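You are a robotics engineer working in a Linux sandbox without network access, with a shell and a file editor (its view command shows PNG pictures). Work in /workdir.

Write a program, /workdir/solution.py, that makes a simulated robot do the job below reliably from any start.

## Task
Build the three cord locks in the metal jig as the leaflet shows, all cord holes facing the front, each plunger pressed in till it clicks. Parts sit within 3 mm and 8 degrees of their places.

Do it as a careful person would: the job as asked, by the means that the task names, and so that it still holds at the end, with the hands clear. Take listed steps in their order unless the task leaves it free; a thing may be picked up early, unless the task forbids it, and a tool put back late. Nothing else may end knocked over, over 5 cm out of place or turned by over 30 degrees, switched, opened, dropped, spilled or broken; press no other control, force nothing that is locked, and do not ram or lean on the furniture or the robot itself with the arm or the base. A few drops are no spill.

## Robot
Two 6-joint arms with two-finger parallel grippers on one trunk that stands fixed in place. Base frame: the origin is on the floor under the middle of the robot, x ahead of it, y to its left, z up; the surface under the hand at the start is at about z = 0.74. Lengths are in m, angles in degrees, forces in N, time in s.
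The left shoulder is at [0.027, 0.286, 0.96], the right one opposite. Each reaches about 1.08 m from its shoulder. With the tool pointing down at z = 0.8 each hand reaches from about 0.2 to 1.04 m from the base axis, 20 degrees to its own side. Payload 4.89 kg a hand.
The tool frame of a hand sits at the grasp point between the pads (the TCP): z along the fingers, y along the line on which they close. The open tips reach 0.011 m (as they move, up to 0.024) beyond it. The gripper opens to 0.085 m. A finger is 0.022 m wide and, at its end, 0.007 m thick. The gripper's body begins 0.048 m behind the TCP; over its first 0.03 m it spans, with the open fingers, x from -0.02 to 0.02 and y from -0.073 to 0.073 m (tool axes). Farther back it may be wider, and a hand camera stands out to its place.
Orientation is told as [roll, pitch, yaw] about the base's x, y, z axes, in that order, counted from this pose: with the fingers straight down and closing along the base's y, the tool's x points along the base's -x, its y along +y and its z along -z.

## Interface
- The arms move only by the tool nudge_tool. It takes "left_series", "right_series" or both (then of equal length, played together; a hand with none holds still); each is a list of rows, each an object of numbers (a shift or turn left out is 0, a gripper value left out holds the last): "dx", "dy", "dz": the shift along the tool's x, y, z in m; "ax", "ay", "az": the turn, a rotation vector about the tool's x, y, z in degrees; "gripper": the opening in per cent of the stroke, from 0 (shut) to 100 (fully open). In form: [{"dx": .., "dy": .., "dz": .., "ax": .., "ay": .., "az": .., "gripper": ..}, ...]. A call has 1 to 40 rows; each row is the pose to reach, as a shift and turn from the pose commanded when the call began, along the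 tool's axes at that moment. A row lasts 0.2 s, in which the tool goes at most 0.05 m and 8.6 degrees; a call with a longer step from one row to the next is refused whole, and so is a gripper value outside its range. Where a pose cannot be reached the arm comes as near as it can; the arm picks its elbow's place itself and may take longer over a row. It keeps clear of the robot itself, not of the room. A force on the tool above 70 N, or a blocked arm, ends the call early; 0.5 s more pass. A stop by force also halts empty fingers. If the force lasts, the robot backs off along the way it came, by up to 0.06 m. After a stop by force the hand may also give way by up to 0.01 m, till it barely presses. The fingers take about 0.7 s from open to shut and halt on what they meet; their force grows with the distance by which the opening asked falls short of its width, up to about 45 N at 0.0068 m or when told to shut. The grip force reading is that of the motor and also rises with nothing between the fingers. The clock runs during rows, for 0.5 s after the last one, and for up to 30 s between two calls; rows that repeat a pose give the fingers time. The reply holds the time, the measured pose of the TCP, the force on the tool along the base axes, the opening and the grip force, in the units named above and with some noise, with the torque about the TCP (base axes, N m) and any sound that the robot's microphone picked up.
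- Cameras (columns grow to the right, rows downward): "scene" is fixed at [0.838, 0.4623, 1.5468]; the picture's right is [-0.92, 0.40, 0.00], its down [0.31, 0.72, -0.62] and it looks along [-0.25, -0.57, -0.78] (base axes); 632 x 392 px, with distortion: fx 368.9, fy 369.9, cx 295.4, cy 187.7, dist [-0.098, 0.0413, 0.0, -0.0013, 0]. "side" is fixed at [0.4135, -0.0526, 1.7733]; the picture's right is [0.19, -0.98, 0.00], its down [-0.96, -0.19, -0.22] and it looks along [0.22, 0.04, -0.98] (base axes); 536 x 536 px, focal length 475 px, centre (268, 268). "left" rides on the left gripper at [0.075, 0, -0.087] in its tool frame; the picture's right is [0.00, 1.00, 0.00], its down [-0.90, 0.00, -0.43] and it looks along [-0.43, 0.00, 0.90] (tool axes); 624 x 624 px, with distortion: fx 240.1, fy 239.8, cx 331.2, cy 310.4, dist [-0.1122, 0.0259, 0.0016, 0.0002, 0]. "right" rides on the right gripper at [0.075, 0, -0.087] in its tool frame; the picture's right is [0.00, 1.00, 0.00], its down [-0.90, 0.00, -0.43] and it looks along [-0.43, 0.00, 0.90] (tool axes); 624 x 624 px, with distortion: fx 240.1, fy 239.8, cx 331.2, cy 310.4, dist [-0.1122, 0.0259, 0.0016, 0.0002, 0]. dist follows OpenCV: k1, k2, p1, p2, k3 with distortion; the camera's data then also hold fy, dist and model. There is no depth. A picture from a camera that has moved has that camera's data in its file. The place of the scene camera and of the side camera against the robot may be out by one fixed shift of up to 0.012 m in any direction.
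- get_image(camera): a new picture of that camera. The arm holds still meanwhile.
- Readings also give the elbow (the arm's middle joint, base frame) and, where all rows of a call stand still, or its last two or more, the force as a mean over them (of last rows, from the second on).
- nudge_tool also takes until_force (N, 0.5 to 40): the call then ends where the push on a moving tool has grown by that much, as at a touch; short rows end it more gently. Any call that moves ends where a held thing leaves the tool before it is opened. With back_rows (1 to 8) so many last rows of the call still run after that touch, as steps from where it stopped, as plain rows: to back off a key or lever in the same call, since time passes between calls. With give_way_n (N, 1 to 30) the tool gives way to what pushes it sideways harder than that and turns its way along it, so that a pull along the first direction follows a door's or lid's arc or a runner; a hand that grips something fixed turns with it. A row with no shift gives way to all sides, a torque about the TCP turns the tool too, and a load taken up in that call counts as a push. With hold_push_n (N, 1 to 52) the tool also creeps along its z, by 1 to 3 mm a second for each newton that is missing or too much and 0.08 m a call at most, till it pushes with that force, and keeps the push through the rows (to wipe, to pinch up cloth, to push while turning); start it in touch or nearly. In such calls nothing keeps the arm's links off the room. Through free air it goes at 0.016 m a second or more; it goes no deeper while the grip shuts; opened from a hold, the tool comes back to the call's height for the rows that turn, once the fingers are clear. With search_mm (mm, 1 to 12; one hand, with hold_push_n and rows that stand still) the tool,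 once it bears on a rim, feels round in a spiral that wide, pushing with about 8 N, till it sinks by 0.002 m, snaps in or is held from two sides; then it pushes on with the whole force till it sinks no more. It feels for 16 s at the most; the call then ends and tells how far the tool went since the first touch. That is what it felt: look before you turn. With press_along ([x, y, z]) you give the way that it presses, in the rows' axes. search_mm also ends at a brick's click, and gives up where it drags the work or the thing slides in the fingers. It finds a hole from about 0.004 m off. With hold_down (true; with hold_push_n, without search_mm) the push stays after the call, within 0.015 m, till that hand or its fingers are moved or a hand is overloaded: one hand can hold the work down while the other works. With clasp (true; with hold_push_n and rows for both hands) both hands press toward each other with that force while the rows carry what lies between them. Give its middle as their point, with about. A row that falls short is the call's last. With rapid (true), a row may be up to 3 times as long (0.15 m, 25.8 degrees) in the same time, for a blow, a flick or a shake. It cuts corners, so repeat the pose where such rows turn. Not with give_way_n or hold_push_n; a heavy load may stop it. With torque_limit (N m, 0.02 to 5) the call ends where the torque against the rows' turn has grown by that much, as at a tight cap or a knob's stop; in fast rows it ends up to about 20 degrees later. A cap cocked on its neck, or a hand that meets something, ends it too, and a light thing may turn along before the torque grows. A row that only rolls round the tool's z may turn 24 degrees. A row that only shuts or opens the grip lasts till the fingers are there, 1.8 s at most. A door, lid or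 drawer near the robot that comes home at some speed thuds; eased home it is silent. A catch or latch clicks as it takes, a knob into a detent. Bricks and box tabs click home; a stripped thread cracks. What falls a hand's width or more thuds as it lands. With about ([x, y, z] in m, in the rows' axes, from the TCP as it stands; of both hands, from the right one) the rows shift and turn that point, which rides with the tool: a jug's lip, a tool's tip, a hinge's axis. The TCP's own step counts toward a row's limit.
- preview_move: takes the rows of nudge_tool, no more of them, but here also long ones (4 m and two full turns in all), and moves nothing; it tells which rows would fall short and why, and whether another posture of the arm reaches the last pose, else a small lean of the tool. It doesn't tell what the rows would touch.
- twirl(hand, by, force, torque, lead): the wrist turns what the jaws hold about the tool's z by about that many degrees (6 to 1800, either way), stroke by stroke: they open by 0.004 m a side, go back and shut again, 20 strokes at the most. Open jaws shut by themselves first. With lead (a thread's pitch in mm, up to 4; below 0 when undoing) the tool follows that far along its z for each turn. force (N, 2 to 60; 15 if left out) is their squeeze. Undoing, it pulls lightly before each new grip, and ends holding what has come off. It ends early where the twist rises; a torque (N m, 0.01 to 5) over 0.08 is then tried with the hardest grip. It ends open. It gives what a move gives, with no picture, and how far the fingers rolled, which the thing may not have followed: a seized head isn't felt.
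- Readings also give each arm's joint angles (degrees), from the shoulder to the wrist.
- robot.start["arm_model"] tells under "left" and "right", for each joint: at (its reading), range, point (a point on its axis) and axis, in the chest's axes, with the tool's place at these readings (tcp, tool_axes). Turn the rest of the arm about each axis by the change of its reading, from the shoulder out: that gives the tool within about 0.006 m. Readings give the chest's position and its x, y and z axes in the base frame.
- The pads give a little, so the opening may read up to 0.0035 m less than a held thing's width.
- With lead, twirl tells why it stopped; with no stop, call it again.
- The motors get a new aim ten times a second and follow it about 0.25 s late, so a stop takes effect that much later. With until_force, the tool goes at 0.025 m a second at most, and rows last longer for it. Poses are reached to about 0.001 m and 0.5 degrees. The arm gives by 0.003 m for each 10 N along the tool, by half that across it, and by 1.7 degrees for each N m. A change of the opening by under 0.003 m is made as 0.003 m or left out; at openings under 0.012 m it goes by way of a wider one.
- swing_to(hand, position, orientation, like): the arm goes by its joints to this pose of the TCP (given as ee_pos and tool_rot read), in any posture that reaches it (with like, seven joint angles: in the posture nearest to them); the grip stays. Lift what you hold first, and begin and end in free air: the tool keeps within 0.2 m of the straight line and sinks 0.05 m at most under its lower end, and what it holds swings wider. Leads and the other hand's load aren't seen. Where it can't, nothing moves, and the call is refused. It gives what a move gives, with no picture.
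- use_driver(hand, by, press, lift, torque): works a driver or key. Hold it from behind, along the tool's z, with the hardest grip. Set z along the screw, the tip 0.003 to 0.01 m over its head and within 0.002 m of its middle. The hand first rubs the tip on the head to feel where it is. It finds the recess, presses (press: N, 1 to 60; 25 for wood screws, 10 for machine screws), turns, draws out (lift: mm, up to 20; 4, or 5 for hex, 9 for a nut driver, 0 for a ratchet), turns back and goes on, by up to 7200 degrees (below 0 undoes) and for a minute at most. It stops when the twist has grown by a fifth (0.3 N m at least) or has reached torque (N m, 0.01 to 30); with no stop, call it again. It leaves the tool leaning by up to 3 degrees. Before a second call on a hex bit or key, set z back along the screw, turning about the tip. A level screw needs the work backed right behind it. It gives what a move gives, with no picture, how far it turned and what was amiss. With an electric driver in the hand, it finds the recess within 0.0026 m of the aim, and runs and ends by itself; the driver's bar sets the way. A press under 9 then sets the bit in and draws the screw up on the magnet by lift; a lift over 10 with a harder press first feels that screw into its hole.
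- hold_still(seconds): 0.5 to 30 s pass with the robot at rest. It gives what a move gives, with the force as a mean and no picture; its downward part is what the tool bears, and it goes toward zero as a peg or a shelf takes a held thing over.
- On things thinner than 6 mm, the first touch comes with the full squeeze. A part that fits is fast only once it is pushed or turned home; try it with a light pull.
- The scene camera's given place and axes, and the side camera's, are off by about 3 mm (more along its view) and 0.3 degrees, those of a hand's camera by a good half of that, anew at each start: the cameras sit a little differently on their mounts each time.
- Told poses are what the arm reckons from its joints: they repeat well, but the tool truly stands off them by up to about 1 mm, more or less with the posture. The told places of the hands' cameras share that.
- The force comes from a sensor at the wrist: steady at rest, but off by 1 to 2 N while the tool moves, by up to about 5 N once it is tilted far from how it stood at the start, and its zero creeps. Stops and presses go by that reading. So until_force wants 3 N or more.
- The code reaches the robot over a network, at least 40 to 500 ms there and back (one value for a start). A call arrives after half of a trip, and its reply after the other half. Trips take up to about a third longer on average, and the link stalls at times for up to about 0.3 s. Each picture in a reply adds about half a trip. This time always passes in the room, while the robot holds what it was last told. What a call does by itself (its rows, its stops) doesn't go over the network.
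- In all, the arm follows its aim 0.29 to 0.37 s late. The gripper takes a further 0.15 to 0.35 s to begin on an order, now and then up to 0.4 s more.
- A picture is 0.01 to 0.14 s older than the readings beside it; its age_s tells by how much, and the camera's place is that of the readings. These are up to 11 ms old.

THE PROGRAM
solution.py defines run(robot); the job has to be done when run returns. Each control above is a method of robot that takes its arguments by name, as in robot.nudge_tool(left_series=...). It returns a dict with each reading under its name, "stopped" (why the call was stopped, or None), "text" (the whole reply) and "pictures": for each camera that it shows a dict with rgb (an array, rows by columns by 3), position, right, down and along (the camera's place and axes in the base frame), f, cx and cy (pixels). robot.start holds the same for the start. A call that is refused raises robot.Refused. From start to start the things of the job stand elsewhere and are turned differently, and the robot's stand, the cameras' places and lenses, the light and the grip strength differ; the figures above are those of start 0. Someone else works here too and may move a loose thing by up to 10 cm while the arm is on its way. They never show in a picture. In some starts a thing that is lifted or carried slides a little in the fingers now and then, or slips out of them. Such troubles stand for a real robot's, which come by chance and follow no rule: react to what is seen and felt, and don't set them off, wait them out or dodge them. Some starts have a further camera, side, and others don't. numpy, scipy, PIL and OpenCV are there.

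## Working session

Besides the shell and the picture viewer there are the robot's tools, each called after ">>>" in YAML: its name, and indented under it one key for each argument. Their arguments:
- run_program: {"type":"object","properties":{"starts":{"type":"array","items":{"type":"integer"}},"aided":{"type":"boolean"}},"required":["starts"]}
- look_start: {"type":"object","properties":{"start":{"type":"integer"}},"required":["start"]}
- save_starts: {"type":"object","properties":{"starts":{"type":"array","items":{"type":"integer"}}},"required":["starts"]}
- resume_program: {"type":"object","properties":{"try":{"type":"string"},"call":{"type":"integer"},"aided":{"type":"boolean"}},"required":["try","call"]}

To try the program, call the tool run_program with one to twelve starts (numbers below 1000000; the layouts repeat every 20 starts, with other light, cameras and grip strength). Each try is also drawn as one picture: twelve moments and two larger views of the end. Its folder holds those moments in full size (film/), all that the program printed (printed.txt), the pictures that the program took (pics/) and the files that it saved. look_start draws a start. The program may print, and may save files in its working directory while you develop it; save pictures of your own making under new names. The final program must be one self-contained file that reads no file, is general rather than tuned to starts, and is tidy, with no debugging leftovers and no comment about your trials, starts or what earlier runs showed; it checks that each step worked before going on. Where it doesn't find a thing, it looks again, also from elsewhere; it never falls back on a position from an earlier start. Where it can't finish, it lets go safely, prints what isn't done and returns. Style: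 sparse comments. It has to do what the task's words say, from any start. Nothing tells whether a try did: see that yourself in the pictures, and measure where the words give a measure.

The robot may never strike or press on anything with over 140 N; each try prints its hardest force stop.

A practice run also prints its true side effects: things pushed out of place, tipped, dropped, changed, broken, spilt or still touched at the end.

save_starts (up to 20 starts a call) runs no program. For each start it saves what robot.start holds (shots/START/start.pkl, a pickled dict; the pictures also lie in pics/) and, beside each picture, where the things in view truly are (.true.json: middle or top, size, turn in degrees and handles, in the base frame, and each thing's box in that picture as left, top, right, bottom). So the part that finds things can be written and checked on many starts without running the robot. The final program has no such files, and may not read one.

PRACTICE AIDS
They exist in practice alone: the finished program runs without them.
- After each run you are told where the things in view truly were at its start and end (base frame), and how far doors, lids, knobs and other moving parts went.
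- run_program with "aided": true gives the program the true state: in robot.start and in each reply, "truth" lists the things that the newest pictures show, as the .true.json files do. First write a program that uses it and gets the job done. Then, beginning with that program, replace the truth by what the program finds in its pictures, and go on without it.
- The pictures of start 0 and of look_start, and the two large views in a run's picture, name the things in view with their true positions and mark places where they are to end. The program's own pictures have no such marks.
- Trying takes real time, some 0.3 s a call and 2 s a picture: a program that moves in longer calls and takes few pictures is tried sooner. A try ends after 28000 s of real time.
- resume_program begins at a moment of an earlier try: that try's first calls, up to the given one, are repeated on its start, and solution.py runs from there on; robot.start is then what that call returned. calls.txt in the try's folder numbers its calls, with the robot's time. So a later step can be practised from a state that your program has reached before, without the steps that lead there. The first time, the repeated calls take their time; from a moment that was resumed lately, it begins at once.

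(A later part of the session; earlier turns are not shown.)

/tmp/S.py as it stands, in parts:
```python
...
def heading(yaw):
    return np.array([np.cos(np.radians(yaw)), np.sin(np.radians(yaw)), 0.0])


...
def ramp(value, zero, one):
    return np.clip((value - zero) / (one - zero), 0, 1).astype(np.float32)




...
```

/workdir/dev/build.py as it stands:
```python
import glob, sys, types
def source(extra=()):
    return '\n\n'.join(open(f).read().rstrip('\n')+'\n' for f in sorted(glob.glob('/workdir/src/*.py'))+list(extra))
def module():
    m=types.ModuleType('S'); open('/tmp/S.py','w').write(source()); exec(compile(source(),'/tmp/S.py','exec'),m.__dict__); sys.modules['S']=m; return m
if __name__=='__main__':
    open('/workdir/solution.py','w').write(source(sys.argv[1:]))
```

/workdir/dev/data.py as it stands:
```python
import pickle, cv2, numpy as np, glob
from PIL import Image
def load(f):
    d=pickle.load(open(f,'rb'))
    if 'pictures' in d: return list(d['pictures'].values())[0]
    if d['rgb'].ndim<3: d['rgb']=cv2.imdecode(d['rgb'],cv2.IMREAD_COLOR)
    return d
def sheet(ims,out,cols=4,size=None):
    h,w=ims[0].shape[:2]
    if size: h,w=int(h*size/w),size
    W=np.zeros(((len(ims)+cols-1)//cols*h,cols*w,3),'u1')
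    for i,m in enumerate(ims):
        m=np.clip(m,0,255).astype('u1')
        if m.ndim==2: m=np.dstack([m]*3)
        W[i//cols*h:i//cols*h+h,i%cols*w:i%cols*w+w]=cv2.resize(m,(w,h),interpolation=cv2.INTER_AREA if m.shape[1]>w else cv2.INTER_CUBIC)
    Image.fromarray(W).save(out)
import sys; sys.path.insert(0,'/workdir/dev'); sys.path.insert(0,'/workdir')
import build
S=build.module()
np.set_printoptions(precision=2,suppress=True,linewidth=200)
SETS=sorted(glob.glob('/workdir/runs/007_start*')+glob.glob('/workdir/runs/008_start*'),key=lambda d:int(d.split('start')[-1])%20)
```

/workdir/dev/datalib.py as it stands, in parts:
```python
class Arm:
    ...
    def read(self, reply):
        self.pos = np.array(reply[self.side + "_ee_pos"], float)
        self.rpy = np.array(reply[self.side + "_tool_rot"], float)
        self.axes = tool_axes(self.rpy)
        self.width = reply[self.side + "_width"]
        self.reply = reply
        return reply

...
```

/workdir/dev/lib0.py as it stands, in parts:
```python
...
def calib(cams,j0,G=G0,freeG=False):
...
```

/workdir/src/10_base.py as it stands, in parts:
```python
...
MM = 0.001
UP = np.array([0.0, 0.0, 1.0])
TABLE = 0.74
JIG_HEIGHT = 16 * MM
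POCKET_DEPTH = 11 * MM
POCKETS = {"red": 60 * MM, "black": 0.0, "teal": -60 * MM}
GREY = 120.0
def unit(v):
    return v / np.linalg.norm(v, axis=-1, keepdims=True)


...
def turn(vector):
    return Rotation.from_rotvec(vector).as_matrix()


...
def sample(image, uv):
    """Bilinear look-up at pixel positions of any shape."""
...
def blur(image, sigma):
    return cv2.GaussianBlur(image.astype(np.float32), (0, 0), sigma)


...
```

View /workdir/v/a.png

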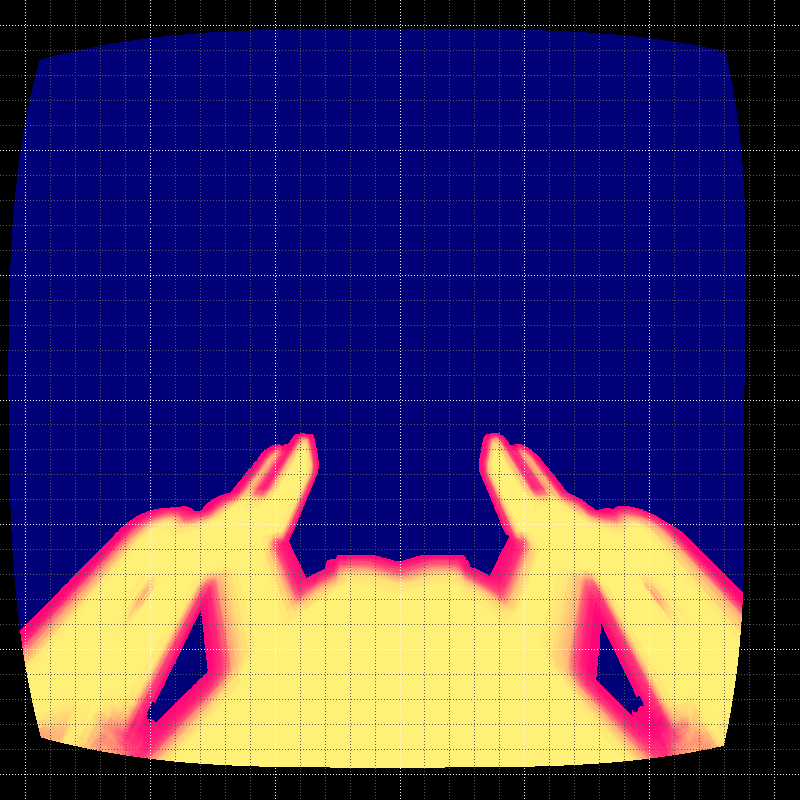

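```bash
cd /workdir && cat > src/20_view.py <<'EOF'
# ---------------------------------------------------------------- pictures

class View:
    """A hand camera's picture with its place, corrected for the mount and the colour cast."""

    def __init__(self, picture, mount=np.zeros(6), white=None):
        u, _, vt = np.linalg.svd(np.array([picture[k] for k in ("right", "down", "along")], float).T)
        self.told = np.array(picture["position"], float), u @ vt
        self.focal = np.array([picture["f"], picture.get("fy", picture["f"])])
        self.centre = np.array([picture["cx"], picture["cy"]])
        self.dist = np.array(picture.get("dist", np.zeros(5)), float)
        self.raw = np.asarray(picture["rgb"], np.float32)[..., :3]
        self.remount(mount)
        self.balance(np.median(self.raw[:len(self.raw) // 2].reshape(-1, 3), 0) if white is None else white)

    def remount(self, mount):
        origin, axes = self.told
        self.origin, self.axes = origin + axes @ mount[:3], axes @ turn(mount[3:])

    def balance(self, white):
        self.rgb = self.raw * (GREY / white).astype(np.float32)
        self.grey = self.rgb @ np.float32([0.3, 0.59, 0.11])

    def slopes(self, points):
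        q = (points - self.origin) @ self.axes
        depth = np.maximum(q[..., 2], 1e-4)
        return q[..., 0] / depth, q[..., 1] / depth

    def project(self, points):
        x, y = self.slopes(points)
        k1, k2, p1, p2, k3 = self.dist
        r = np.minimum(x * x + y * y, 4.0)
        gain = 1 + r * (k1 + r * (k2 + r * k3))
        bent = [x * gain + 2 * p1 * x * y + p2 * (r + 2 * x * x), y * gain + p1 * (r + 2 * y * y) + 2 * p2 * x * y]
        return np.stack(bent, -1) * self.focal + self.centre

    def locate(self, points):
        """Pixels of the points, and which of them are in the picture and clear of the open gripper."""
        x, y = self.slopes(points)
        uv = self.project(points)
        gripper = np.interp(abs(x), [0.3, 0.31, 0.55, 0.7, 1.1, 1.5], [0.6, 0.11, 0.16, 0.37, 0.44, 0.85])
        framed = (abs(uv - np.array(self.grey.shape[::-1]) / 2) < len(self.grey) / 2 - 4).all(-1)
        return uv, framed & (y < gripper) & (x * x + y * y < 3.0)


def find_edges(image, view, points, outward, reach, least):
    """Looks across an expected outline for the nearest steep fall of the image."""
    uv = view.project(points)
    along = view.project(points + 0.1 * MM * unit(np.cross(outward, points - view.origin))) - uv
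    normal = unit(along[:, ::-1] * [1, -1])
    normal *= np.sign(((view.project(points + 0.1 * MM * outward) - uv) * normal).sum(1))[:, None]
    steps = np.arange(-reach - 1, reach + 1.01, 0.25)
    values = sample(image, uv[:, None] + steps[:, None] * normal[:, None])
    fall, steps = values[:, :-6] - values[:, 6:], steps[3:-3]
    best = (fall * np.exp(-0.5 * (steps / reach) ** 2))[:, 1:-1].argmax(1) + 1
    peak = fall[np.arange(len(uv)), best]
    weight = np.exp(-0.5 * (steps - steps[best, None]) ** 2) * np.maximum(fall - peak[:, None] / 2, 0)
    offset = (weight * steps).sum(1) / (weight.sum(1) + 1e-9)
    return uv + offset[:, None] * normal, normal, peak > least
EOF
cat > src/30_jig.py <<'EOF'
# ---------------------------------------------------------------- the jig

JIG_BACK, JIG_FRONT, JIG_SIDE = 24.15 * MM, -36.15 * MM, 105.15 * MM
LABEL_BACK, LABEL_FRONT, LABEL_SIDE = -18.75 * MM, -31.15 * MM, 16.75 * MM
POCKET_RADIUS = 11.5 * MM


class Jig:
    """Origin on the top face at the middle pocket, x away from the labels."""

    def __init__(self, origin, yaw):
        self.origin, self.yaw = np.array(origin, float), yaw
        self.axes = turn(np.radians(yaw) * UP)

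    def place(self, points):
        return self.origin + np.asarray(points) @ self.axes.T

    def local(self, points):
        return (points - self.origin) @ self.axes

    def pocket(self, colour):
        return self.place([0, POCKETS[colour], -POCKET_DEPTH])


def on_jig(local, margin=0.0):
    x, y = local[..., 0], local[..., 1]
    return (x > JIG_FRONT - margin) & (x < JIG_BACK + margin) & (abs(y) < JIG_SIDE + margin)


def on_label(local, colour, margin=0.0):
    x, y = local[..., 0], local[..., 1]
    return (x > LABEL_FRONT - margin) & (x < LABEL_BACK + margin) & (abs(y - POCKETS[colour]) < LABEL_SIDE + margin)


def jig_outline():
    """Points on the edges of the top face, each with the way in which the picture darkens."""
    points, outward = [], []

    def line(a, b, normal, count):
        points.extend(np.linspace(a, b, count))
        outward.extend([normal] * count)

    line((JIG_BACK, -0.095), (JIG_BACK, 0.095), (1, 0), 40)
    line((JIG_FRONT, -0.095), (JIG_FRONT, 0.095), (-1, 0), 40)
    for side in (1, -1):
        line((-0.028, side * JIG_SIDE), (0.016, side * JIG_SIDE), (0, side), 12)
    for y in POCKETS.values():
        line((LABEL_BACK, y - 0.015), (LABEL_BACK, y + 0.015), (-1, 0), 8)
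        line((LABEL_FRONT, y - 0.015), (LABEL_FRONT, y + 0.015), (1, 0), 8)
        for side in (1, -1):
            line((-0.029, y + side * LABEL_SIDE), (-0.021, y + side * LABEL_SIDE), (0, -side), 4)
    return np.pad(points, ((0, 0), (0, 1))), np.pad(outward, ((0, 0), (0, 1))).astype(float)


def spot_jig(view):
    """Match score and rough place of the jig in one picture."""
    step = 2 * MM
    grid = plane([0.68, 0.0, TABLE + JIG_HEIGHT], 0.46, step)
    uv, seen = view.locate(grid)
    image = np.where(seen[..., None], sample(view.rgb, uv), np.float32(GREY))
    best = 0.0, None
    for yaw in range(-24, 25, 3):
        local = Jig([0, 0, 0], yaw).local(plane([0, 0, 0], 0.124, step))
        pattern = np.full(local.shape, GREY, np.float32)
        pattern[on_jig(local)] = 215
        for colour, paint in (("red", (185, 70, 80)), ("black", (80, 80, 85)), ("teal", (70, 135, 145))):
            pattern[on_label(local, colour)] = paint
        mask = on_jig(local, 8 * MM).astype(np.float32)
        score = cv2.matchTemplate(image, blur(pattern, 0.7), cv2.TM_CCOEFF_NORMED, mask=mask)
        score = np.where(abs(score) < 0.999, score, 0)
        at = np.unravel_index(score.argmax(), score.shape)
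        if score[at] > best[0]:
            best = score[at], Jig(grid[at[0] + len(local) // 2, at[1] + len(local) // 2], yaw)
    return best


def calibrate(views, jig):
    """The jig's place as this arm reckons it, the camera's mount error and the share of edges that agree."""
    points, outward = jig_outline()
    first = np.r_[jig.origin, np.radians(jig.yaw), np.zeros(6)]
    spread = np.r_[0.05, 0.05, 1 * MM, 0.2, [2 * MM] * 3, [0.004] * 3]
    images = [blur(view.grey, 0.6) for view in views]

    def apply(x):
        for view in views:
            view.remount(x[4:])
        return Jig(x[:3], np.degrees(x[3]))

    def misses(x):
        world = apply(x).place(points)
        return np.concatenate([((view.project(world[use]) - found[use]) * normal[use]).sum(1)
                               for view, (found, normal, use) in zip(views, marks)])

    x = first
    for reach in (9, 6, 4, 3, 2, 2):
        jig = apply(x)
        world, marks, expected = jig.place(points), [], 0
        for view, image in zip(views, images):
            found, normal, clear = find_edges(image, view, world, outward @ jig.axes.T, reach, 8)
            seen = view.locate(world)[1]
            marks.append((found, normal, clear & seen))
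            expected += seen.sum()
        x = solve(misses, x, first, spread, reach / 6)
    return apply(x), x[4:], (abs(misses(x)) < 0.6).sum() / max(expected, 200)
EOF
python - <<'EOF'
import re
s=open('/workdir/src/10_base.py').read()
s+='''

def plane(middle, half, step):
    """A level square grid of points, indexed by x and y."""
    line = np.arange(-round(half / step), round(half / step) + 1) * step
    return np.stack(np.meshgrid(line, line, [0.0], indexing="ij"), -1)[:, :, 0] + middle


def solve(misses, x, prior, spread, scale):
    """Least squares that shrugs off misses well over the scale (pixels) but heeds the prior."""
    def cost(y):
        r = misses(y)
        return np.r_[np.sign(r) * scale * np.sqrt(np.log1p((r / scale) ** 2)), 0.5 * (y - prior) / spread]
    return least_squares(cost, x, x_scale=np.minimum(spread, 0.01), max_nfev=12).x
'''
open('/workdir/src/10_base.py','w').write(s)
EOF
cat > /tmp/a.py <<'EOF'
import sys; sys.path.insert(0,'dev')
from data import *
import time
out={}
for d in SETS:
    J,T=pickle.load(open(d+'/truth.pkl','rb'))
    for a in ('left','right'):
        t=time.time()
        sc,j=S.spot_jig(S.View(load(f'{d}/{a}_find.pkl'))); t1=time.time()
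        vs=[S.View(load(f'{d}/{a}_{k}.pkl')) for k in ('c0','c1','c2','c3','s2','s3')]
        j2,m,q=S.calibrate(vs,j)
        out[d,a]=(j2.origin,j2.yaw,m)
        print(d[-2:],a[0],'%.2f'%sc,(j.origin-J)[:2]*1e3,j.yaw,'|',(j2.origin-J)*1e3,'%.2f'%j2.yaw,m[:3]*1e3,np.degrees(m[3:]),'%.2f'%q,'%.1f %.1f'%(t1-t,time.time()-t1))
pickle.dump(out,open('dev/calib.pkl','wb'))
EOF
python /tmp/a.py
```

```text
20 l 0.77 [0. 0.] 0 | [-0.25  0.69 -0.07] 0.09 [ 1.15 -1.31 -2.6 ] [-0.08  0.03  0.12] 0.97 1.1 0.3
20 r 0.81 [-2.  2.] 0 | [ 0.75 -0.03 -0.19] 0.06 [-1.26  1.23 -2.  ] [-0.34 -0.1   0.03] 0.96 1.0 0.3
21 l 0.90 [-2.  0.] 0 | [-0.25  1.19 -0.6 ] 0.04 [ 1.23 -0.14  2.44] [-0.34 -0.08 -0.05] 0.92 1.0 0.4
21 r 0.88 [ 0. -2.] 0 | [ 0.33 -0.01 -0.29] 0.01 [ 1.15  0.53 -0.01] [-0.09  0.11 -0.02] 0.97 1.0 0.3
22 l 0.89 [-2. -2.] 0 | [ 0.3  -0.76  1.09] 0.01 [ 2.83 -0.03 -2.24] [-0.29 -0.03 -0.17] 0.96 1.0 0.3
22 r 0.84 [-2.  0.] 0 | [ 0.13  0.82 -0.58] -0.08 [0.01 0.29 1.84] [-0.06  0.12  0.14] 0.97 1.0 0.3
43 l 0.62 [-2.  2.] 0 | [ 0.17  1.1  -0.45] 0.07 [ 0.21  0.28 -0.38] [-0.19 -0.02  0.16] 0.97 1.0 0.3
43 r 0.44 [-334.  -62.] 0 | [-334.  -62.    0.] 0.00 [0. 0. 0.] [0. 0. 0.] 0.00 1.0 0.1
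24 l 0.80 [ 0. -2.] 0 | [ 0.47 -0.14  0.47] -0.15 [-0.1  -1.39  1.31] [-0.26  0.09  0.  ] 0.98 1.0 0.3
24 r 0.76 [0. 0.] 0 | [-0.9   0.59 -1.31] 0.09 [0.07 0.73 0.27] [ 0.09  0.11 -0.26] 0.94 1.0 0.3
25 l 0.83 [0. 0.] 0 | [0.49 0.22 0.21] 0.01 [ 1.77 -1.38 -2.15] [-0.09 -0.03 -0.21] 0.97 1.0 0.3
25 r 0.87 [0. 0.] 0 | [-0.5   0.86  0.04] -0.04 [ 0.24  0.27 -0.5 ] [0.03 0.09 0.12] 0.97 1.1 0.3
26 l 0.63 [-2.  0.] 0 | [-0.11  0.47  0.  ] 0.19 [ 1.94 -0.46 -5.48] [-0.03  0.08 -0.21] 0.97 1.0 0.3
26 r 0.59 [ 206. -112.] 3 | [ 219.67 -123.59   -1.07] -2.98 [-2.35  0.92 -4.85] [ 0.19 -0.05 -0.3 ] 0.23 0.9 0.4
27 l 0.89 [0. 2.] 0 | [-0.03 -0.67  0.18] 0.08 [-1.68 -0.14 -3.9 ] [ 0.04 -0.03  0.04] 0.99 1.0 0.3
27 r 0.79 [-2.  2.] 0 | [ 0.78 -0.47 -0.26] -0.05 [-0.06  0.03  1.79] [-0.3  -0.11 -0.17] 0.98 1.0 0.3
28 l 0.87 [0. 0.] 0 | [-0.28 -0.64  0.16] -0.05 [-0.7  -0.78 -1.36] [-0.1  -0.14  0.08] 0.99 1.1 0.3
28 r 0.84 [0. 2.] 0 | [0.04 0.16 0.16] 0.08 [-1.85 -2.07 -0.13] [-0.25  0.1  -0.04] 0.98 1.0 0.3
29 l 0.90 [2. 0.] 0 | [ 0.29 -0.59  0.4 ] -0.09 [-0.85 -1.48 -1.28] [-0.1   0.03 -0.09] 0.98 1.0 0.3
29 r 0.87 [-2. -2.] 0 | [-0.09  1.01 -0.39] -0.08 [ 1.16  0.95 -0.19] [-0.13 -0.06  0.11] 0.98 1.1 0.3
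30 l 0.90 [-2.  0.] 0 | [-0.02  0.63  0.34] 0.06 [-1.83  1.03  2.92] [0.03 0.19 0.14] 0.96 1.0 0.3
30 r 0.81 [-4. -2.] 0 | [-0.64 -0.43 -0.06] -0.01 [0.64 1.84 0.75] [-0.28 -0.01  0.11] 0.98 1.0 0.3
31 l 0.86 [ 0. -2.] 0 | [ 0.59 -0.54  0.51] 0.01 [-0.32  0.31 -0.08] [-0.25  0.26  0.15] 0.97 1.0 0.3
31 r 0.83 [-2.  0.] 0 | [ 0.04  0.51 -0.05] -0.01 [0.77 0.19 1.05] [-0.16 -0.12 -0.01] 0.98 1.0 0.3
32 l 0.85 [2. 0.] 0 | [-0.59 -0.73  0.72] -0.00 [ 0.75 -1.35 -3.74] [-0.08  0.01 -0.01] 0.97 0.9 0.3
32 r 0.87 [-2.  0.] 0 | [ 0.45  0.07 -0.61] 0.04 [-1.54  0.67 -1.77] [-0.14  0.21  0.08] 0.98 0.9 0.3
33 l 0.90 [0. 2.] 0 | [-0.28  0.86  0.73] 0.09 [ 0.62 -0.15  0.2 ] [ 0.12 -0.25 -0.08] 0.98 0.9 0.3
33 r 0.87 [0. 2.] 0 | [-0.39 -0.51 -0.45] 0.01 [ 0.38 -2.12  2.91] [-0.24 -0.18  0.15] 0.95 0.9 0.3
54 l 0.90 [ 2. -2.] 0 | [ 0.58 -0.72  0.48] -0.01 [ 0.41 -1.75  0.63] [ 0.02 -0.01 -0.05] 0.98 1.0 0.3
54 r 0.78 [-4.  0.] 0 | [-0.02  0.63  0.45] 0.08 [-2.24  1.12 -1.24] [-0.18  0.09  0.21] 0.98 1.0 0.3
35 l 0.64 [ 0. -2.] 0 | [ 0.44 -0.01  0.05] 0.06 [0.21 0.15 0.44] [-0.01  0.05 -0.11] 0.98 1.0 0.3
35 r 0.67 [ 6. -2.] 0 | [ 0.51  1.06 -0.07] 0.05 [ 1.11 -2.49  2.75] [0.14 0.1  0.13] 0.97 1.0 0.4
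36 l 0.79 [ 2. -4.] 0 | [ 0.88 -0.5   1.16] 0.00 [ 1.65 -0.91  0.77] [ 0.03  0.   -0.1 ] 0.97 1.0 0.3
36 r 0.79 [0. 4.] 0 | [-0.11  0.99  0.18] 0.01 [-2.05 -1.79  0.92] [-0.38 -0.08 -0.19] 0.97 1.0 0.3
37 l 0.62 [-4. -2.] 0 | [0.03 0.27 0.37] 0.05 [ 3.37  1.79 -0.31] [-0.14 -0.02 -0.2 ] 0.98 1.0 0.3
37 r 0.48 [-2.  0.] 0 | [ 0.75  0.93 -0.2 ] -0.02 [1.57 0.5  0.4 ] [-0.3  -0.03 -0.12] 0.98 0.9 0.3
38 l 0.87 [-4. -2.] 0 | [-1.01  0.18  0.11] 0.07 [-0.83  0.46  2.32] [-0.2   0.19  0.02] 0.96 0.9 0.4
38 r 0.87 [ 0. -2.] 0 | [ 0.22 -0.37 -0.23] 0.18 [-0.18 -0.74 -0.24] [-0.13  0.11 -0.06] 0.97 0.9 0.3
39 l 0.87 [-2.  0.] 0 | [-1.24 -0.13 -0.35] 0.05 [ 0.7   2.19 -1.74] [0.08 0.03 0.04] 0.96 0.9 0.4
39 r 0.89 [-2.  0.] 0 | [ 0.57  0.02 -0.1 ] -0.01 [ 0.77  2.1  -0.03] [-0.11 -0.08  0.09] 0.96 1.0 0.4
```

```bash
cd /workdir && cat >> dev/data.py <<'EOF'
def survey_views(d,tags=('find','s0','s1','s2','s3','c0','c1','c2','c3')):
    C=pickle.load(open('/workdir/dev/calib.pkl','rb')); J,T=pickle.load(open(d+'/truth.pkl','rb'))
    jig=S.Jig(J,0); out=[]; seen={}
    for a in ('left','right'):
        m=C[d,a][2] if np.linalg.norm(C[d,a][0]-J)<0.01 else np.zeros(6)
        ps=[load(f'{d}/{a}_{k}.pkl') for k in tags]
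        for p in ps:
            for t in p['truth']: seen[t['name'],round(t['centre'][0],2),round(t['centre'][1],2)]=t
        vs=[S.View(p,m) for p in ps]
        white=S.table_colour(vs,jig)
        for v in vs: v.balance(white)
        out+=vs
    return jig,out,list(seen.values())
EOF
cat >> src/30_jig.py <<'EOF'


def table_colour(views, jig):
    spots = plane(jig.place([-0.09, 0, -JIG_HEIGHT]), 0.14, 8 * MM)
    spots = spots[~on_jig(jig.local(spots), 15 * MM)]
    looks = [(view, *view.locate(spots)) for view in views]
    return np.median(np.concatenate([sample(view.raw, uv)[seen] for view, uv, seen in looks]), 0)
EOF
cat > /tmp/a.py <<'EOF'
import sys; sys.path.insert(0,'dev')
from data import *
import collections
C=collections.defaultdict(list)
for d in SETS:
    jig,vs,T=survey_views(d)
    L=[t for t in T if t['name']=='leaflet']
    L=sorted(L,key=lambda t:abs(t['centre'][1]-jig.origin[1]))
    if L:
        l=L[0]; n=S.heading(l['yaw']+90); c=np.array(l['centre']); a=S.heading(l['yaw'])
        ds=[]
        for t in T:
            if 'cord' in t['name']:
                r=np.array(t['centre'])-c; ds.append(np.hypot(max(0,-r@n-0.0965),max(0,abs(r@a)-0.21)))
        print(d[-2:],'foot',round((c-jig.origin)@n-0.0965,3),'y',round(c[1]-jig.origin[1],2),l['yaw'],'nearest',np.sort(ds)[:3]*1e3,len(ds))
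    for v in vs:
        def put(k,P):
            uv,ok=v.locate(np.array(P,float).reshape(-1,3)); C[k]+=list(S.sample(v.rgb,uv)[ok])
        for t in T:
            c=np.array(t['centre'])
            if 'barrel' in t['name'] and 'cord' in t['name']: put(t['name'][:5]+'B',c+np.random.randn(5,3)*[.002,.002,.004])
            if 'plunger' in t['name'] and t['tilt']<5: put(t['name'][:5]+'P',c+[0,0,.012]+np.random.randn(5,3)*[.002,.002,.001])
            if 'block' in t['name']: put('wood',c+[0,0,.006]+np.random.randn(5,3)*[.005,.005,0])
            if 'foot' in t['name']: put('brass',c-[0,0,.01])
        put('mat',jig.place([0,0.45,-0.014])+np.random.randn(9,3)*[.05,.02,0])
        put('table',jig.place([-0.1,0,-0.016])+np.random.randn(39,3)*[.1,.2,0])
        put('jig',jig.place([0,0.03,0]))
for k,c in C.items():
    c=np.array(c); g=c@[.3,.59,.11]; m=c.mean(1)
    q=[5,25,50,75,95]
    print(k,len(c),np.median(c,0).round(),'grey',np.percentile(g,q).round(),'r-g',np.percentile((c[:,0]-c[:,1])/m,q),'b-g',np.percentile((c[:,2]-c[:,1])/m,q))
EOF
python /tmp/a.py
```

```text
20 foot 0.172 y 0.11 -96.0 nearest [ 37.78 104.68 123.83] 9
21 foot 0.172 y 0.11 -92.0 nearest [ 69.27  99.04 112.59] 9
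22 foot 0.164 y 0.08 -101.0 nearest [55.99 59.02 68.81] 9
43 foot 0.221 y -0.05 -89.0 nearest [ 63.43  79.49 117.26] 9
24 foot 0.172 y 0.12 -89.0 nearest [ 62.28  90.49 123.41] 9
25 foot 0.188 y -0.03 -91.0 nearest [ 52.43  52.59 106.65] 9
26 foot 0.202 y -0.01 -94.0 nearest [ 99.89 119.48 141.49] 9
27 foot 0.147 y 0.03 -87.0 nearest [ 40.03  95.54 148.31] 9
28 foot 0.192 y -0.08 -88.0 nearest [ 77.89  84.39 100.27] 9
29 foot 0.202 y -0.09 -87.0 nearest [ 54.51 119.8  134.56] 9
30 foot 0.201 y -0.07 -86.0 nearest [40.26 45.11 97.89] 9
31 foot 0.197 y -0.07 -83.0 nearest [ 62.97 101.79 131.89] 9
32 foot 0.165 y 0.11 -89.0 nearest [ 69.57 101.26 138.07] 9
33 foot 0.187 y 0.04 -85.0 nearest [ 57.24 114.82 140.84] 9
54 foot 0.195 y -0.1 -96.0 nearest [ 73.6   73.75 112.64] 9
35 foot 0.207 y -0.08 -94.0 nearest [ 34.29 167.23 227.08] 9
36 foot 0.178 y -0.02 -97.0 nearest [31.96 86.34 88.74] 9
37 foot 0.189 y 0.02 -97.0 nearest [ 91.79 115.65 127.02] 9
38 foot 0.212 y -0.02 -92.0 nearest [ 56.38 142.55 194.86] 9
39 foot 0.202 y -0.05 -97.0 nearest [ 68.71 124.14 153.08] 9
red cB 1154 [97. 26. 31.] grey [ 18.  42.  48.  59. 106.] r-g [0.66 1.14 1.38 1.48 2.14] b-g [0.05 0.08 0.1  0.12 0.15]
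blackB 1145 [29. 30. 31.] grey [ 7. 25. 30. 42. 69.] r-g [-0.06 -0.03 -0.01  0.01  0.05] b-g [-0.02  0.03  0.06  0.08  0.13]
teal B 948 [22. 59. 63.] grey [15. 41. 49. 58. 98.] r-g [-1.2  -0.86 -0.76 -0.63 -0.17] b-g [0.03 0.06 0.09 0.11 0.16]
red cP 445 [177.  56.  66.] grey [ 76.  89.  94.  99. 108.] r-g [0.99 1.13 1.22 1.29 1.34] b-g [0.07 0.09 0.09 0.1  0.11]
blackP 554 [66. 66. 69.] grey [51. 60. 66. 75. 94.] r-g [-0.03 -0.01 -0.01  0.    0.02] b-g [0.02 0.04 0.05 0.06 0.07]
teal P 739 [ 53. 120. 129.] grey [ 80.  93. 101. 107. 117.] r-g [-0.76 -0.71 -0.66 -0.59 -0.46] b-g [0.07 0.08 0.09 0.09 0.11]
wood 2211 [141. 121.  94.] grey [ 91. 114. 124. 133. 147.] r-g [0.14 0.16 0.17 0.18 0.21] b-g [-0.26 -0.24 -0.22 -0.2  -0.18]
brass 389 [95. 73. 27.] grey [ 47.  52.  74. 103. 120.] r-g [0.29 0.31 0.33 0.36 0.41] b-g [-0.81 -0.73 -0.7  -0.65 -0.61]
mat 621 [ 74. 112.  99.] grey [ 84.  93.  99. 105. 124.] r-g [-0.41 -0.4  -0.39 -0.39 -0.34] b-g [-0.15 -0.14 -0.13 -0.12 -0.1 ]
table 7164 [120. 119. 117.] grey [ 78. 106. 119. 131. 197.] r-g [-0.02 -0.01 -0.    0.01  0.17] b-g [-0.21 -0.01  0.    0.01  0.04]
jig 336 [195. 195. 198.] grey [161. 178. 196. 211. 236.] r-g [-0.05 -0.01 -0.01 -0.    0.02] b-g [-0.02 -0.    0.01  0.03  0.06]
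```

```bash
cd /workdir && python - <<'EOF'
s=open('src/20_view.py').read()
s=s.replace('''        self.grey = self.rgb @ np.float32([0.3, 0.59, 0.11])

''','''        self.grey = self.rgb @ np.float32([0.3, 0.59, 0.11])
        self.layers = {}

    def layer(self, name):
        """How much each pixel looks like the named stuff, from 0 to 1."""
        if not self.layers:
            soft = blur(self.rgb, 0.7)
            level = soft.mean(-1)
            warm, blue = ((soft[..., k] - soft[..., 1]) / (level + 6) for k in (0, 2))
            plain = ramp(np.hypot(warm, blue), 0.16, 0.08)
            grain = blur(abs(blur(self.grey, 0.5) - blur(self.grey, 1.6)), 1.0) / blur(self.grey + 5, 4.0)
            self.layers = {
                "red": ramp(warm, 0.3, 0.75) * ramp(blue, -0.3, -0.15),
                "teal": ramp(warm, -0.15, -0.4) * ramp(blue - 0.1 * warm, -0.02, 0.05),
                "black": ramp(level, 92, 64) * ramp(np.hypot(warm, blue), 0.26, 0.14),
                "wood": ramp(np.hypot(warm - 0.17, blue + 0.22), 0.17, 0.11),
                "mat": ramp(np.hypot(warm + 0.3, blue + 0.11), 0.2, 0.14) * ramp(blue, -0.01, -0.04),
                "table": plain * ramp(level, 55, 70) * ramp(level, 175, 155),
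                "grain": grain}
        return self.layers[name]

''')
open('src/20_view.py','w').write(s)
EOF
cat > /tmp/a.py <<'EOF'
import sys; sys.path.insert(0,'dev')
from data import *
def vote(vs,name,P):
    t=0;n=0
    for v in vs:
        uv,ok=v.locate(P); t=t+S.sample(v.layer(name),uv)*ok; n=n+ok
    return t/np.maximum(n,1),n
ims=[]
for d in (SETS[2],SETS[15],SETS[16]):
    jig,vs,T=survey_views(d)
    G=S.plane(jig.place([0,0,-0.016]),0.42,0.002)[60:-60]
    tab,n=vote(vs,'table',G); mat=vote(vs,'mat',G)[0]; wood=vote(vs,'wood',G+[0,0,.012])[0]
    ims.append(255*np.dstack([wood,mat,tab])[::-1,::-1])
    c=[np.max([vote(vs,k,G+[0,0,z])[0] for z in (.01,.02,.03)],0) for k in ('red','teal','black')]
    ims.append(255*np.dstack(c)[::-1,::-1])
    g=vote(vs,'grain',G+[0,0,.007])[0]
    ims.append(np.dstack([g*4000,g*4000,n*10])[::-1,::-1])
sheet(ims,'v/a.png',3,630)
EOF
time python /tmp/a.py
```

```text
real	0m10.082s
user	0m9.982s
sys	0m0.675s
```

View /workdir/v/a.png

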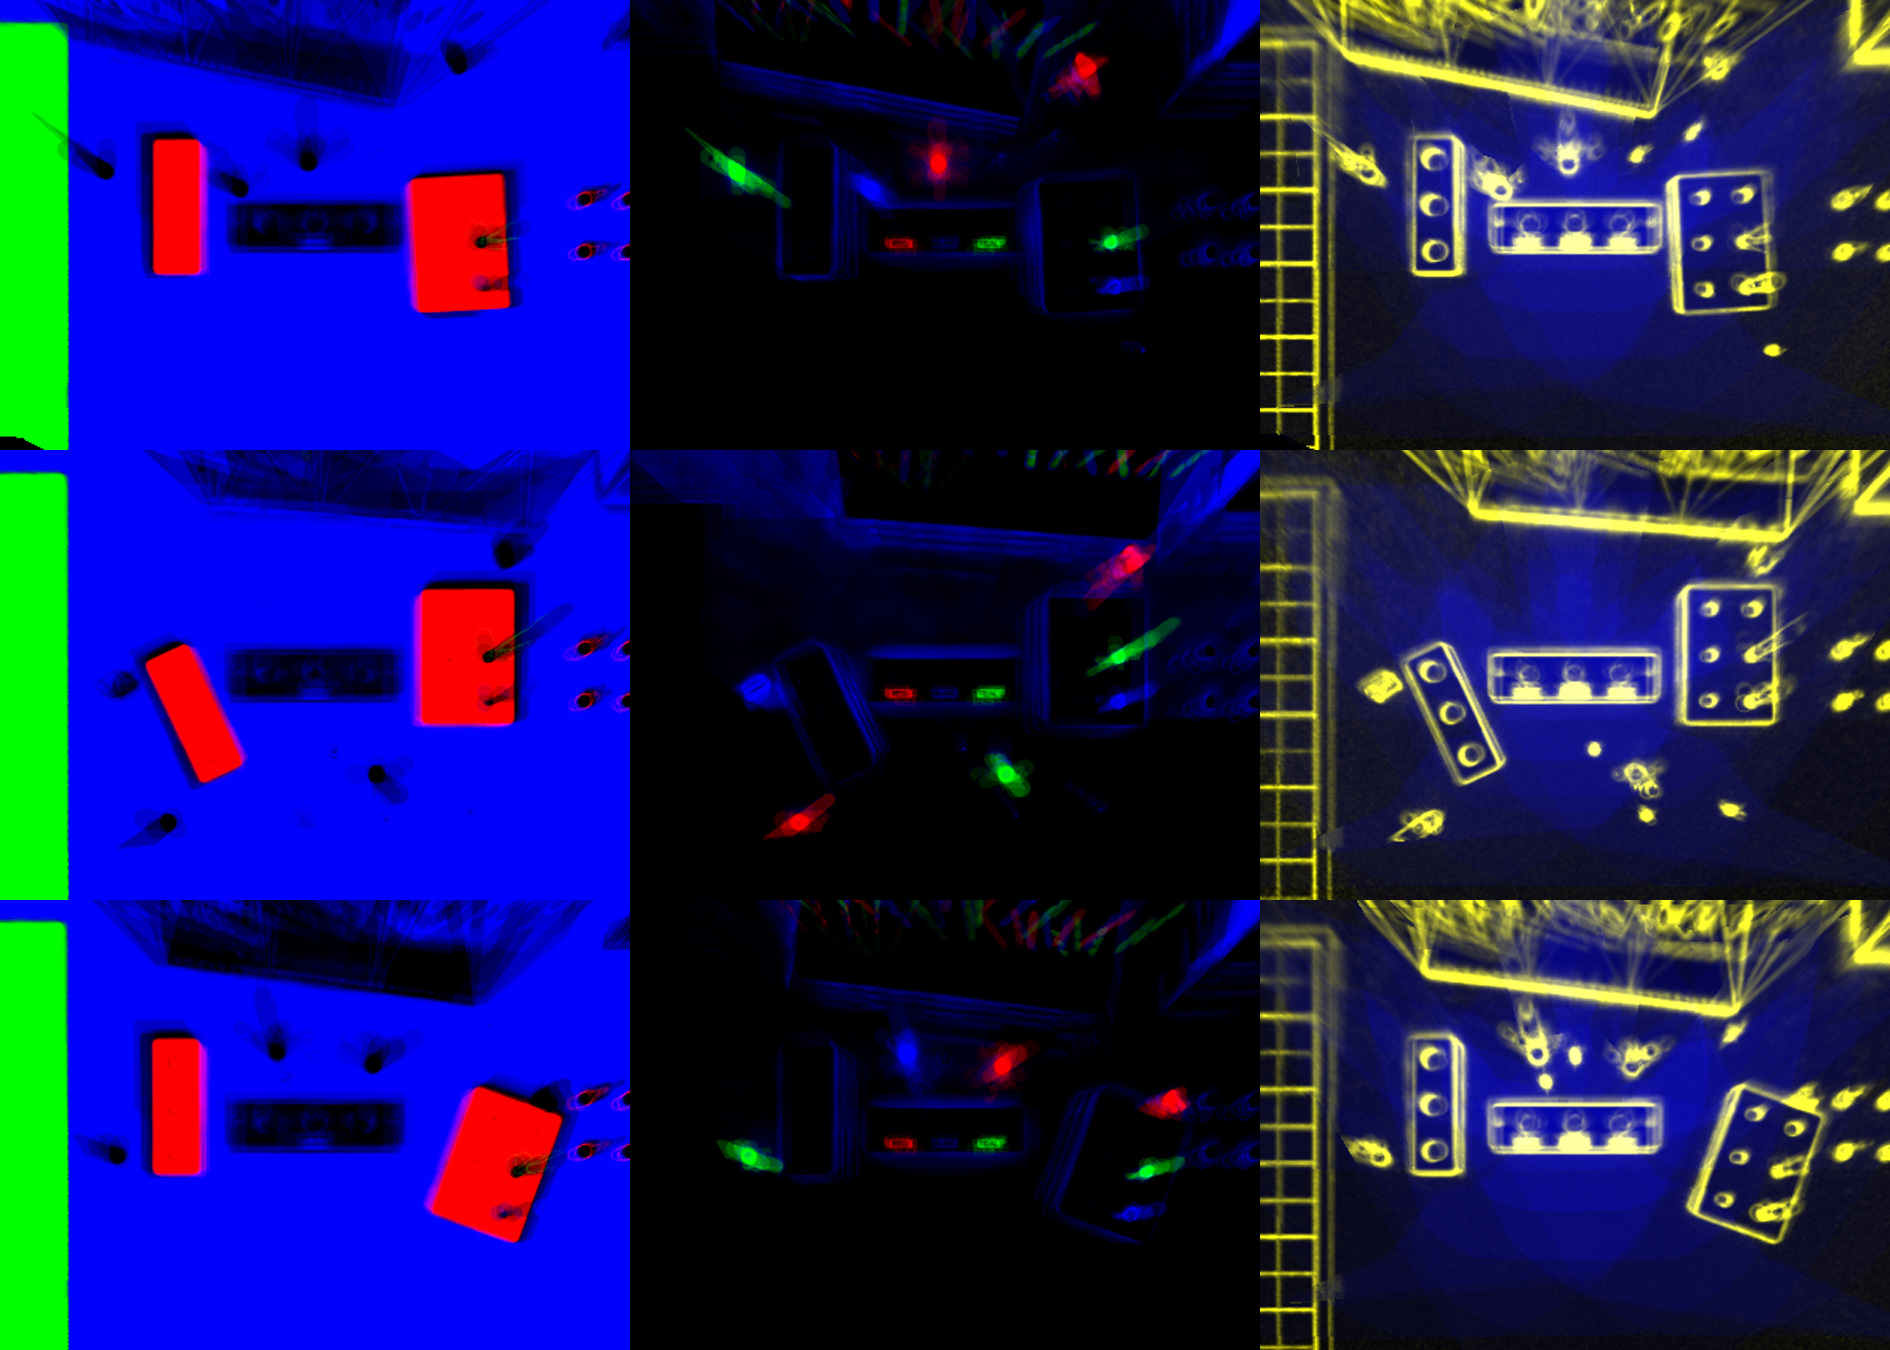

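```bash
cd /workdir && ls runs/008_start35/film | head -20; python -c "
from PIL import Image
import glob
f=sorted(glob.glob('runs/008_start35/film/*')); print([Image.open(x).size for x in f[:2]])
"; cat runs/008_start35/calls.txt | head -8
```

```text
00_0s.png
01_7s.png
02_14s.png
03_30s.png
04_35s.png
05_41s.png
06_49s.png
07_55s.png
08_63s.png
09_76s.png
10_82s.png
11_82s.png
[(640, 400), (640, 400)]
1 2.2 s nudge_tool
2 4.4 s nudge_tool
3 4.8 s get_image
4 7.5 s nudge_tool
5 7.9 s get_image
6 10.7 s nudge_tool
7 11.2 s get_image
8 14.3 s nudge_tool
```

View /workdir/runs/008_start35/film.png

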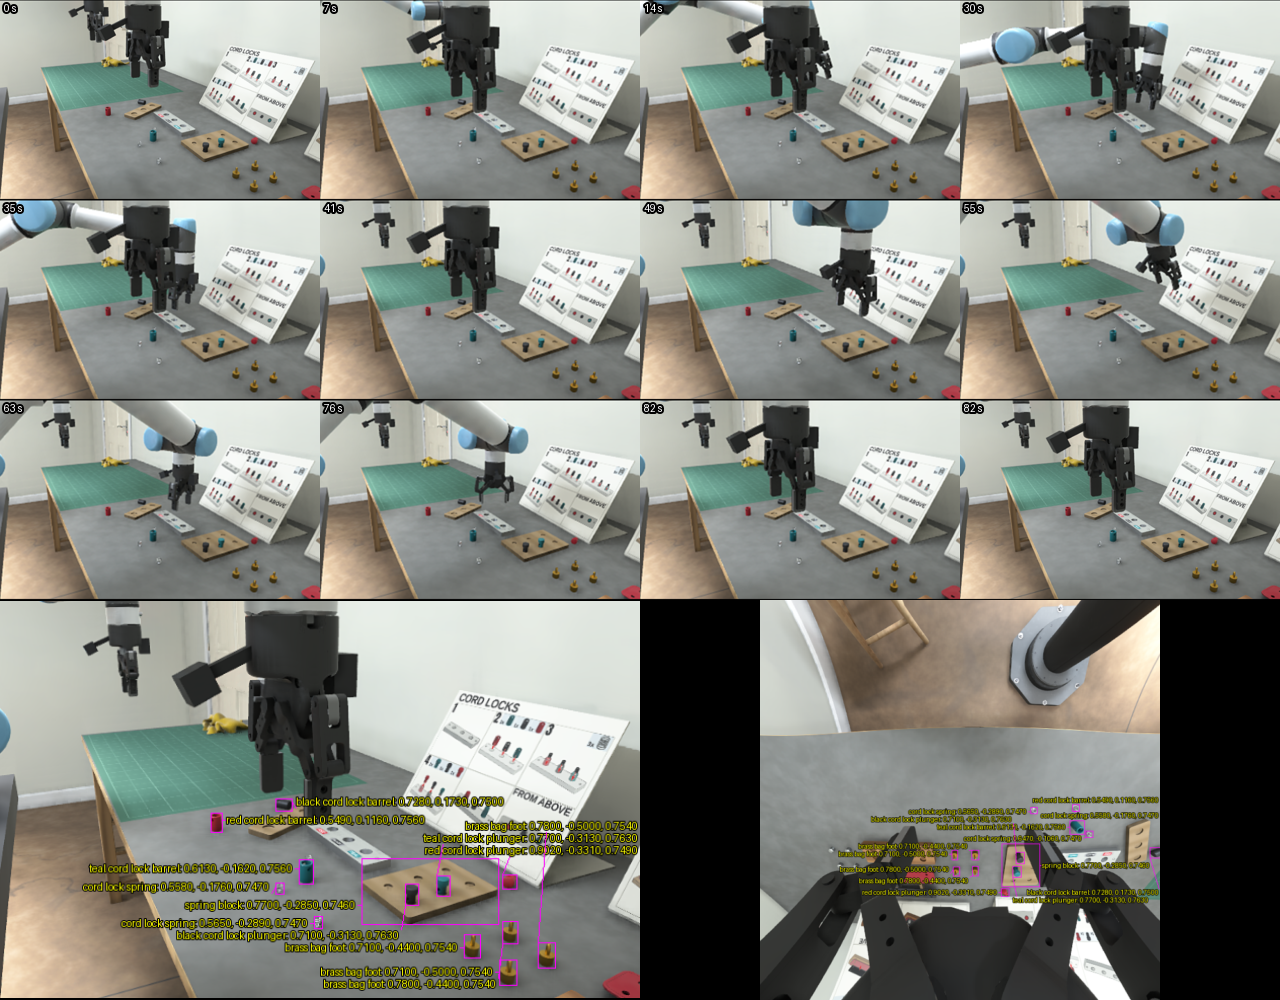

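```bash
cd /workdir && python -c "
import pickle,pprint
for s in (0,7):
    d=pickle.load(open(f'shots/{s}/start.pkl','rb'))
    if s==0: pprint.pprint(d['arm_model']['left'],width=170,compact=True); print([k for k in d])
    print(d['chest position'],d['chest axes'],d['left_joint angles'],d['right_joint angles'], d['left_ee_pos'])
    print(d['arm_model']['right']['joints'][0] if 'joints' in d['arm_model']['right'] else '')
"; grep -n -i -A6 "preview" runs/*/printed.txt | head -30
```

```text
{'at': [13.94, 14.05, 0.0, 94.91, 108.94, 89.98, 13.9],
 'axis': [[0.0, 0.0, -1.0], [0.2409, 0.9706, 0.0], [0.0, 0.0, 0.0], [0.2409, 0.9706, 0.0], [-0.2409, -0.9706, 0.0], [0.9706, -0.2409, -0.0004], [0.0005, 0.0002, 1.0]],
 'point': [[0.06, 0.42, 0.0], [0.0268, 0.2861, 0.0], [0.0268, 0.2861, 0.0], [0.1584, 0.3884, 0.4123], [0.5183, 0.2991, 0.2849], [0.4877, 0.1758, 0.2849],
           [0.5847, 0.1517, 0.1849]],
 'range': [[-170.0, 170.0], [-95.0, 112.0], [0.0, 0.0], [2.0, 164.0], [-66.0, 273.0], [-170.0, 170.0], [-175.0, 175.0]],
 'slides': [False, False, False, False, False, False, False],
 'tcp': [0.5846, 0.1517, 0.0428],
 'tool_axes': [[-1.0, 0.0007, 0.0005], [0.0007, 1.0, -0.0002], [-0.0005, -0.0002, -1.0]]}
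['stopped', 'text', 't', 'left_ee_pos', 'left_tool_rot', 'left_force', 'left_ft_torque', 'left_width', 'left_grasp_force', 'left_joint angles', 'left_elbow', 'right_ee_pos', 'right_tool_rot', 'right_force', 'right_ft_torque', 'right_width', 'right_grasp_force', 'right_joint angles', 'right_elbow', 'chest position', 'chest axes', 'pictures', 'arm_model']
[0.0001, -0.0001, 0.9601] [[1.0, 0.0004, 0.0], [-0.0004, 1.0, 0.0], [0.0, 0.0, 1.0]] [13.9, 14.0, 0.0, 94.9, 108.9, 90.0, 13.9] [-19.3, 4.3, 0.0, 105.5, 109.8, 90.0, -19.3] [0.5846, 0.1518, 1.0026]

[-0.0, 0.0, 0.96] [[1.0, 0.0, 0.0], [0.0, 1.0, 0.0], [0.0, 0.0, 1.0]] [2.1, 10.7, 0.0, 86.4, 97.1, 90.0, 2.1] [-0.3, 15.5, 0.0, 94.7, 110.2, 89.9, -0.4] [0.6228, 0.2652, 1.0871]
```

```bash
cd /workdir && ls runs/005_start1 runs/006_start1 runs/003_start8 | tr '\n' ' '; cat > /tmp/a.py <<'EOF'
import sys; sys.path.insert(0,'dev')
from data import *
ims=[]
for f in sorted(glob.glob('runs/005_start1/*.pkl')+glob.glob('runs/006_start1/*.pkl')):
    p=load(f); v=S.View(p)
    c=np.array([331,340])
    im=v.rgb[c[1]-60:c[1]+60,c[0]-60:c[0]+60][::-1,::-1]
    im=cv2.resize(255*(np.clip(im,0,255)/255)**0.7,(300,300),interpolation=cv2.INTER_CUBIC)
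    cv2.putText(im,f[5:8]+f[16:-4],(3,14),0,0.5,(255,255,0)); ims.append(im)
print(len(ims)); sheet(ims[:30],'v/a.png',6)
EOF
python /tmp/a.py
```

```text
runs/003_start8: a0.pkl a1.pkl a2.pkl a3.pkl a4.pkl a5.pkl a6.pkl a7.pkl a8.pkl a9.pkl b0.pkl b1.pkl b2.pkl b3.pkl calls.txt film film.png pics printed.txt solution.py  runs/005_start1: calls.txt down0.pkl down1.pkl film film.png grip0.pkl grip1.pkl hover0.pkl hover1.pkl left_cal.pkl open0.pkl open1.pkl pdown.pkl pend.pkl pgrip.pkl phover.pkl pics popen.pkl ppre.pkl ppush.pkl pre0.pkl pre1.pkl printed.txt right_cal.pkl sdown.pkl sgrip.pkl shover.pkl solution.py spre.pkl stop.pkl stop2.pkl up0.pkl up1.pkl w0.pkl w12.pkl w21.pkl w30.pkl w40.pkl w85.pkl  runs/006_start1: calls.txt film film.png pdown.pkl pend.pkl phover.pkl pics popen.pkl ppush.pkl printed.txt solution.py Traceback (most recent call last):
  File "/tmp/a.py", line 5, in <module>
    p=load(f); v=S.View(p)
  File "/workdir/dev/data.py", line 6, in load
    if d['rgb'].ndim<3: d['rgb']=cv2.imdecode(d['rgb'],cv2.IMREAD_COLOR)
       ~^^^^^^^
IndexError: only integers, slices (`:`), ellipsis (`...`), numpy.newaxis (`None`) and integer or boolean arrays are valid indices
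```

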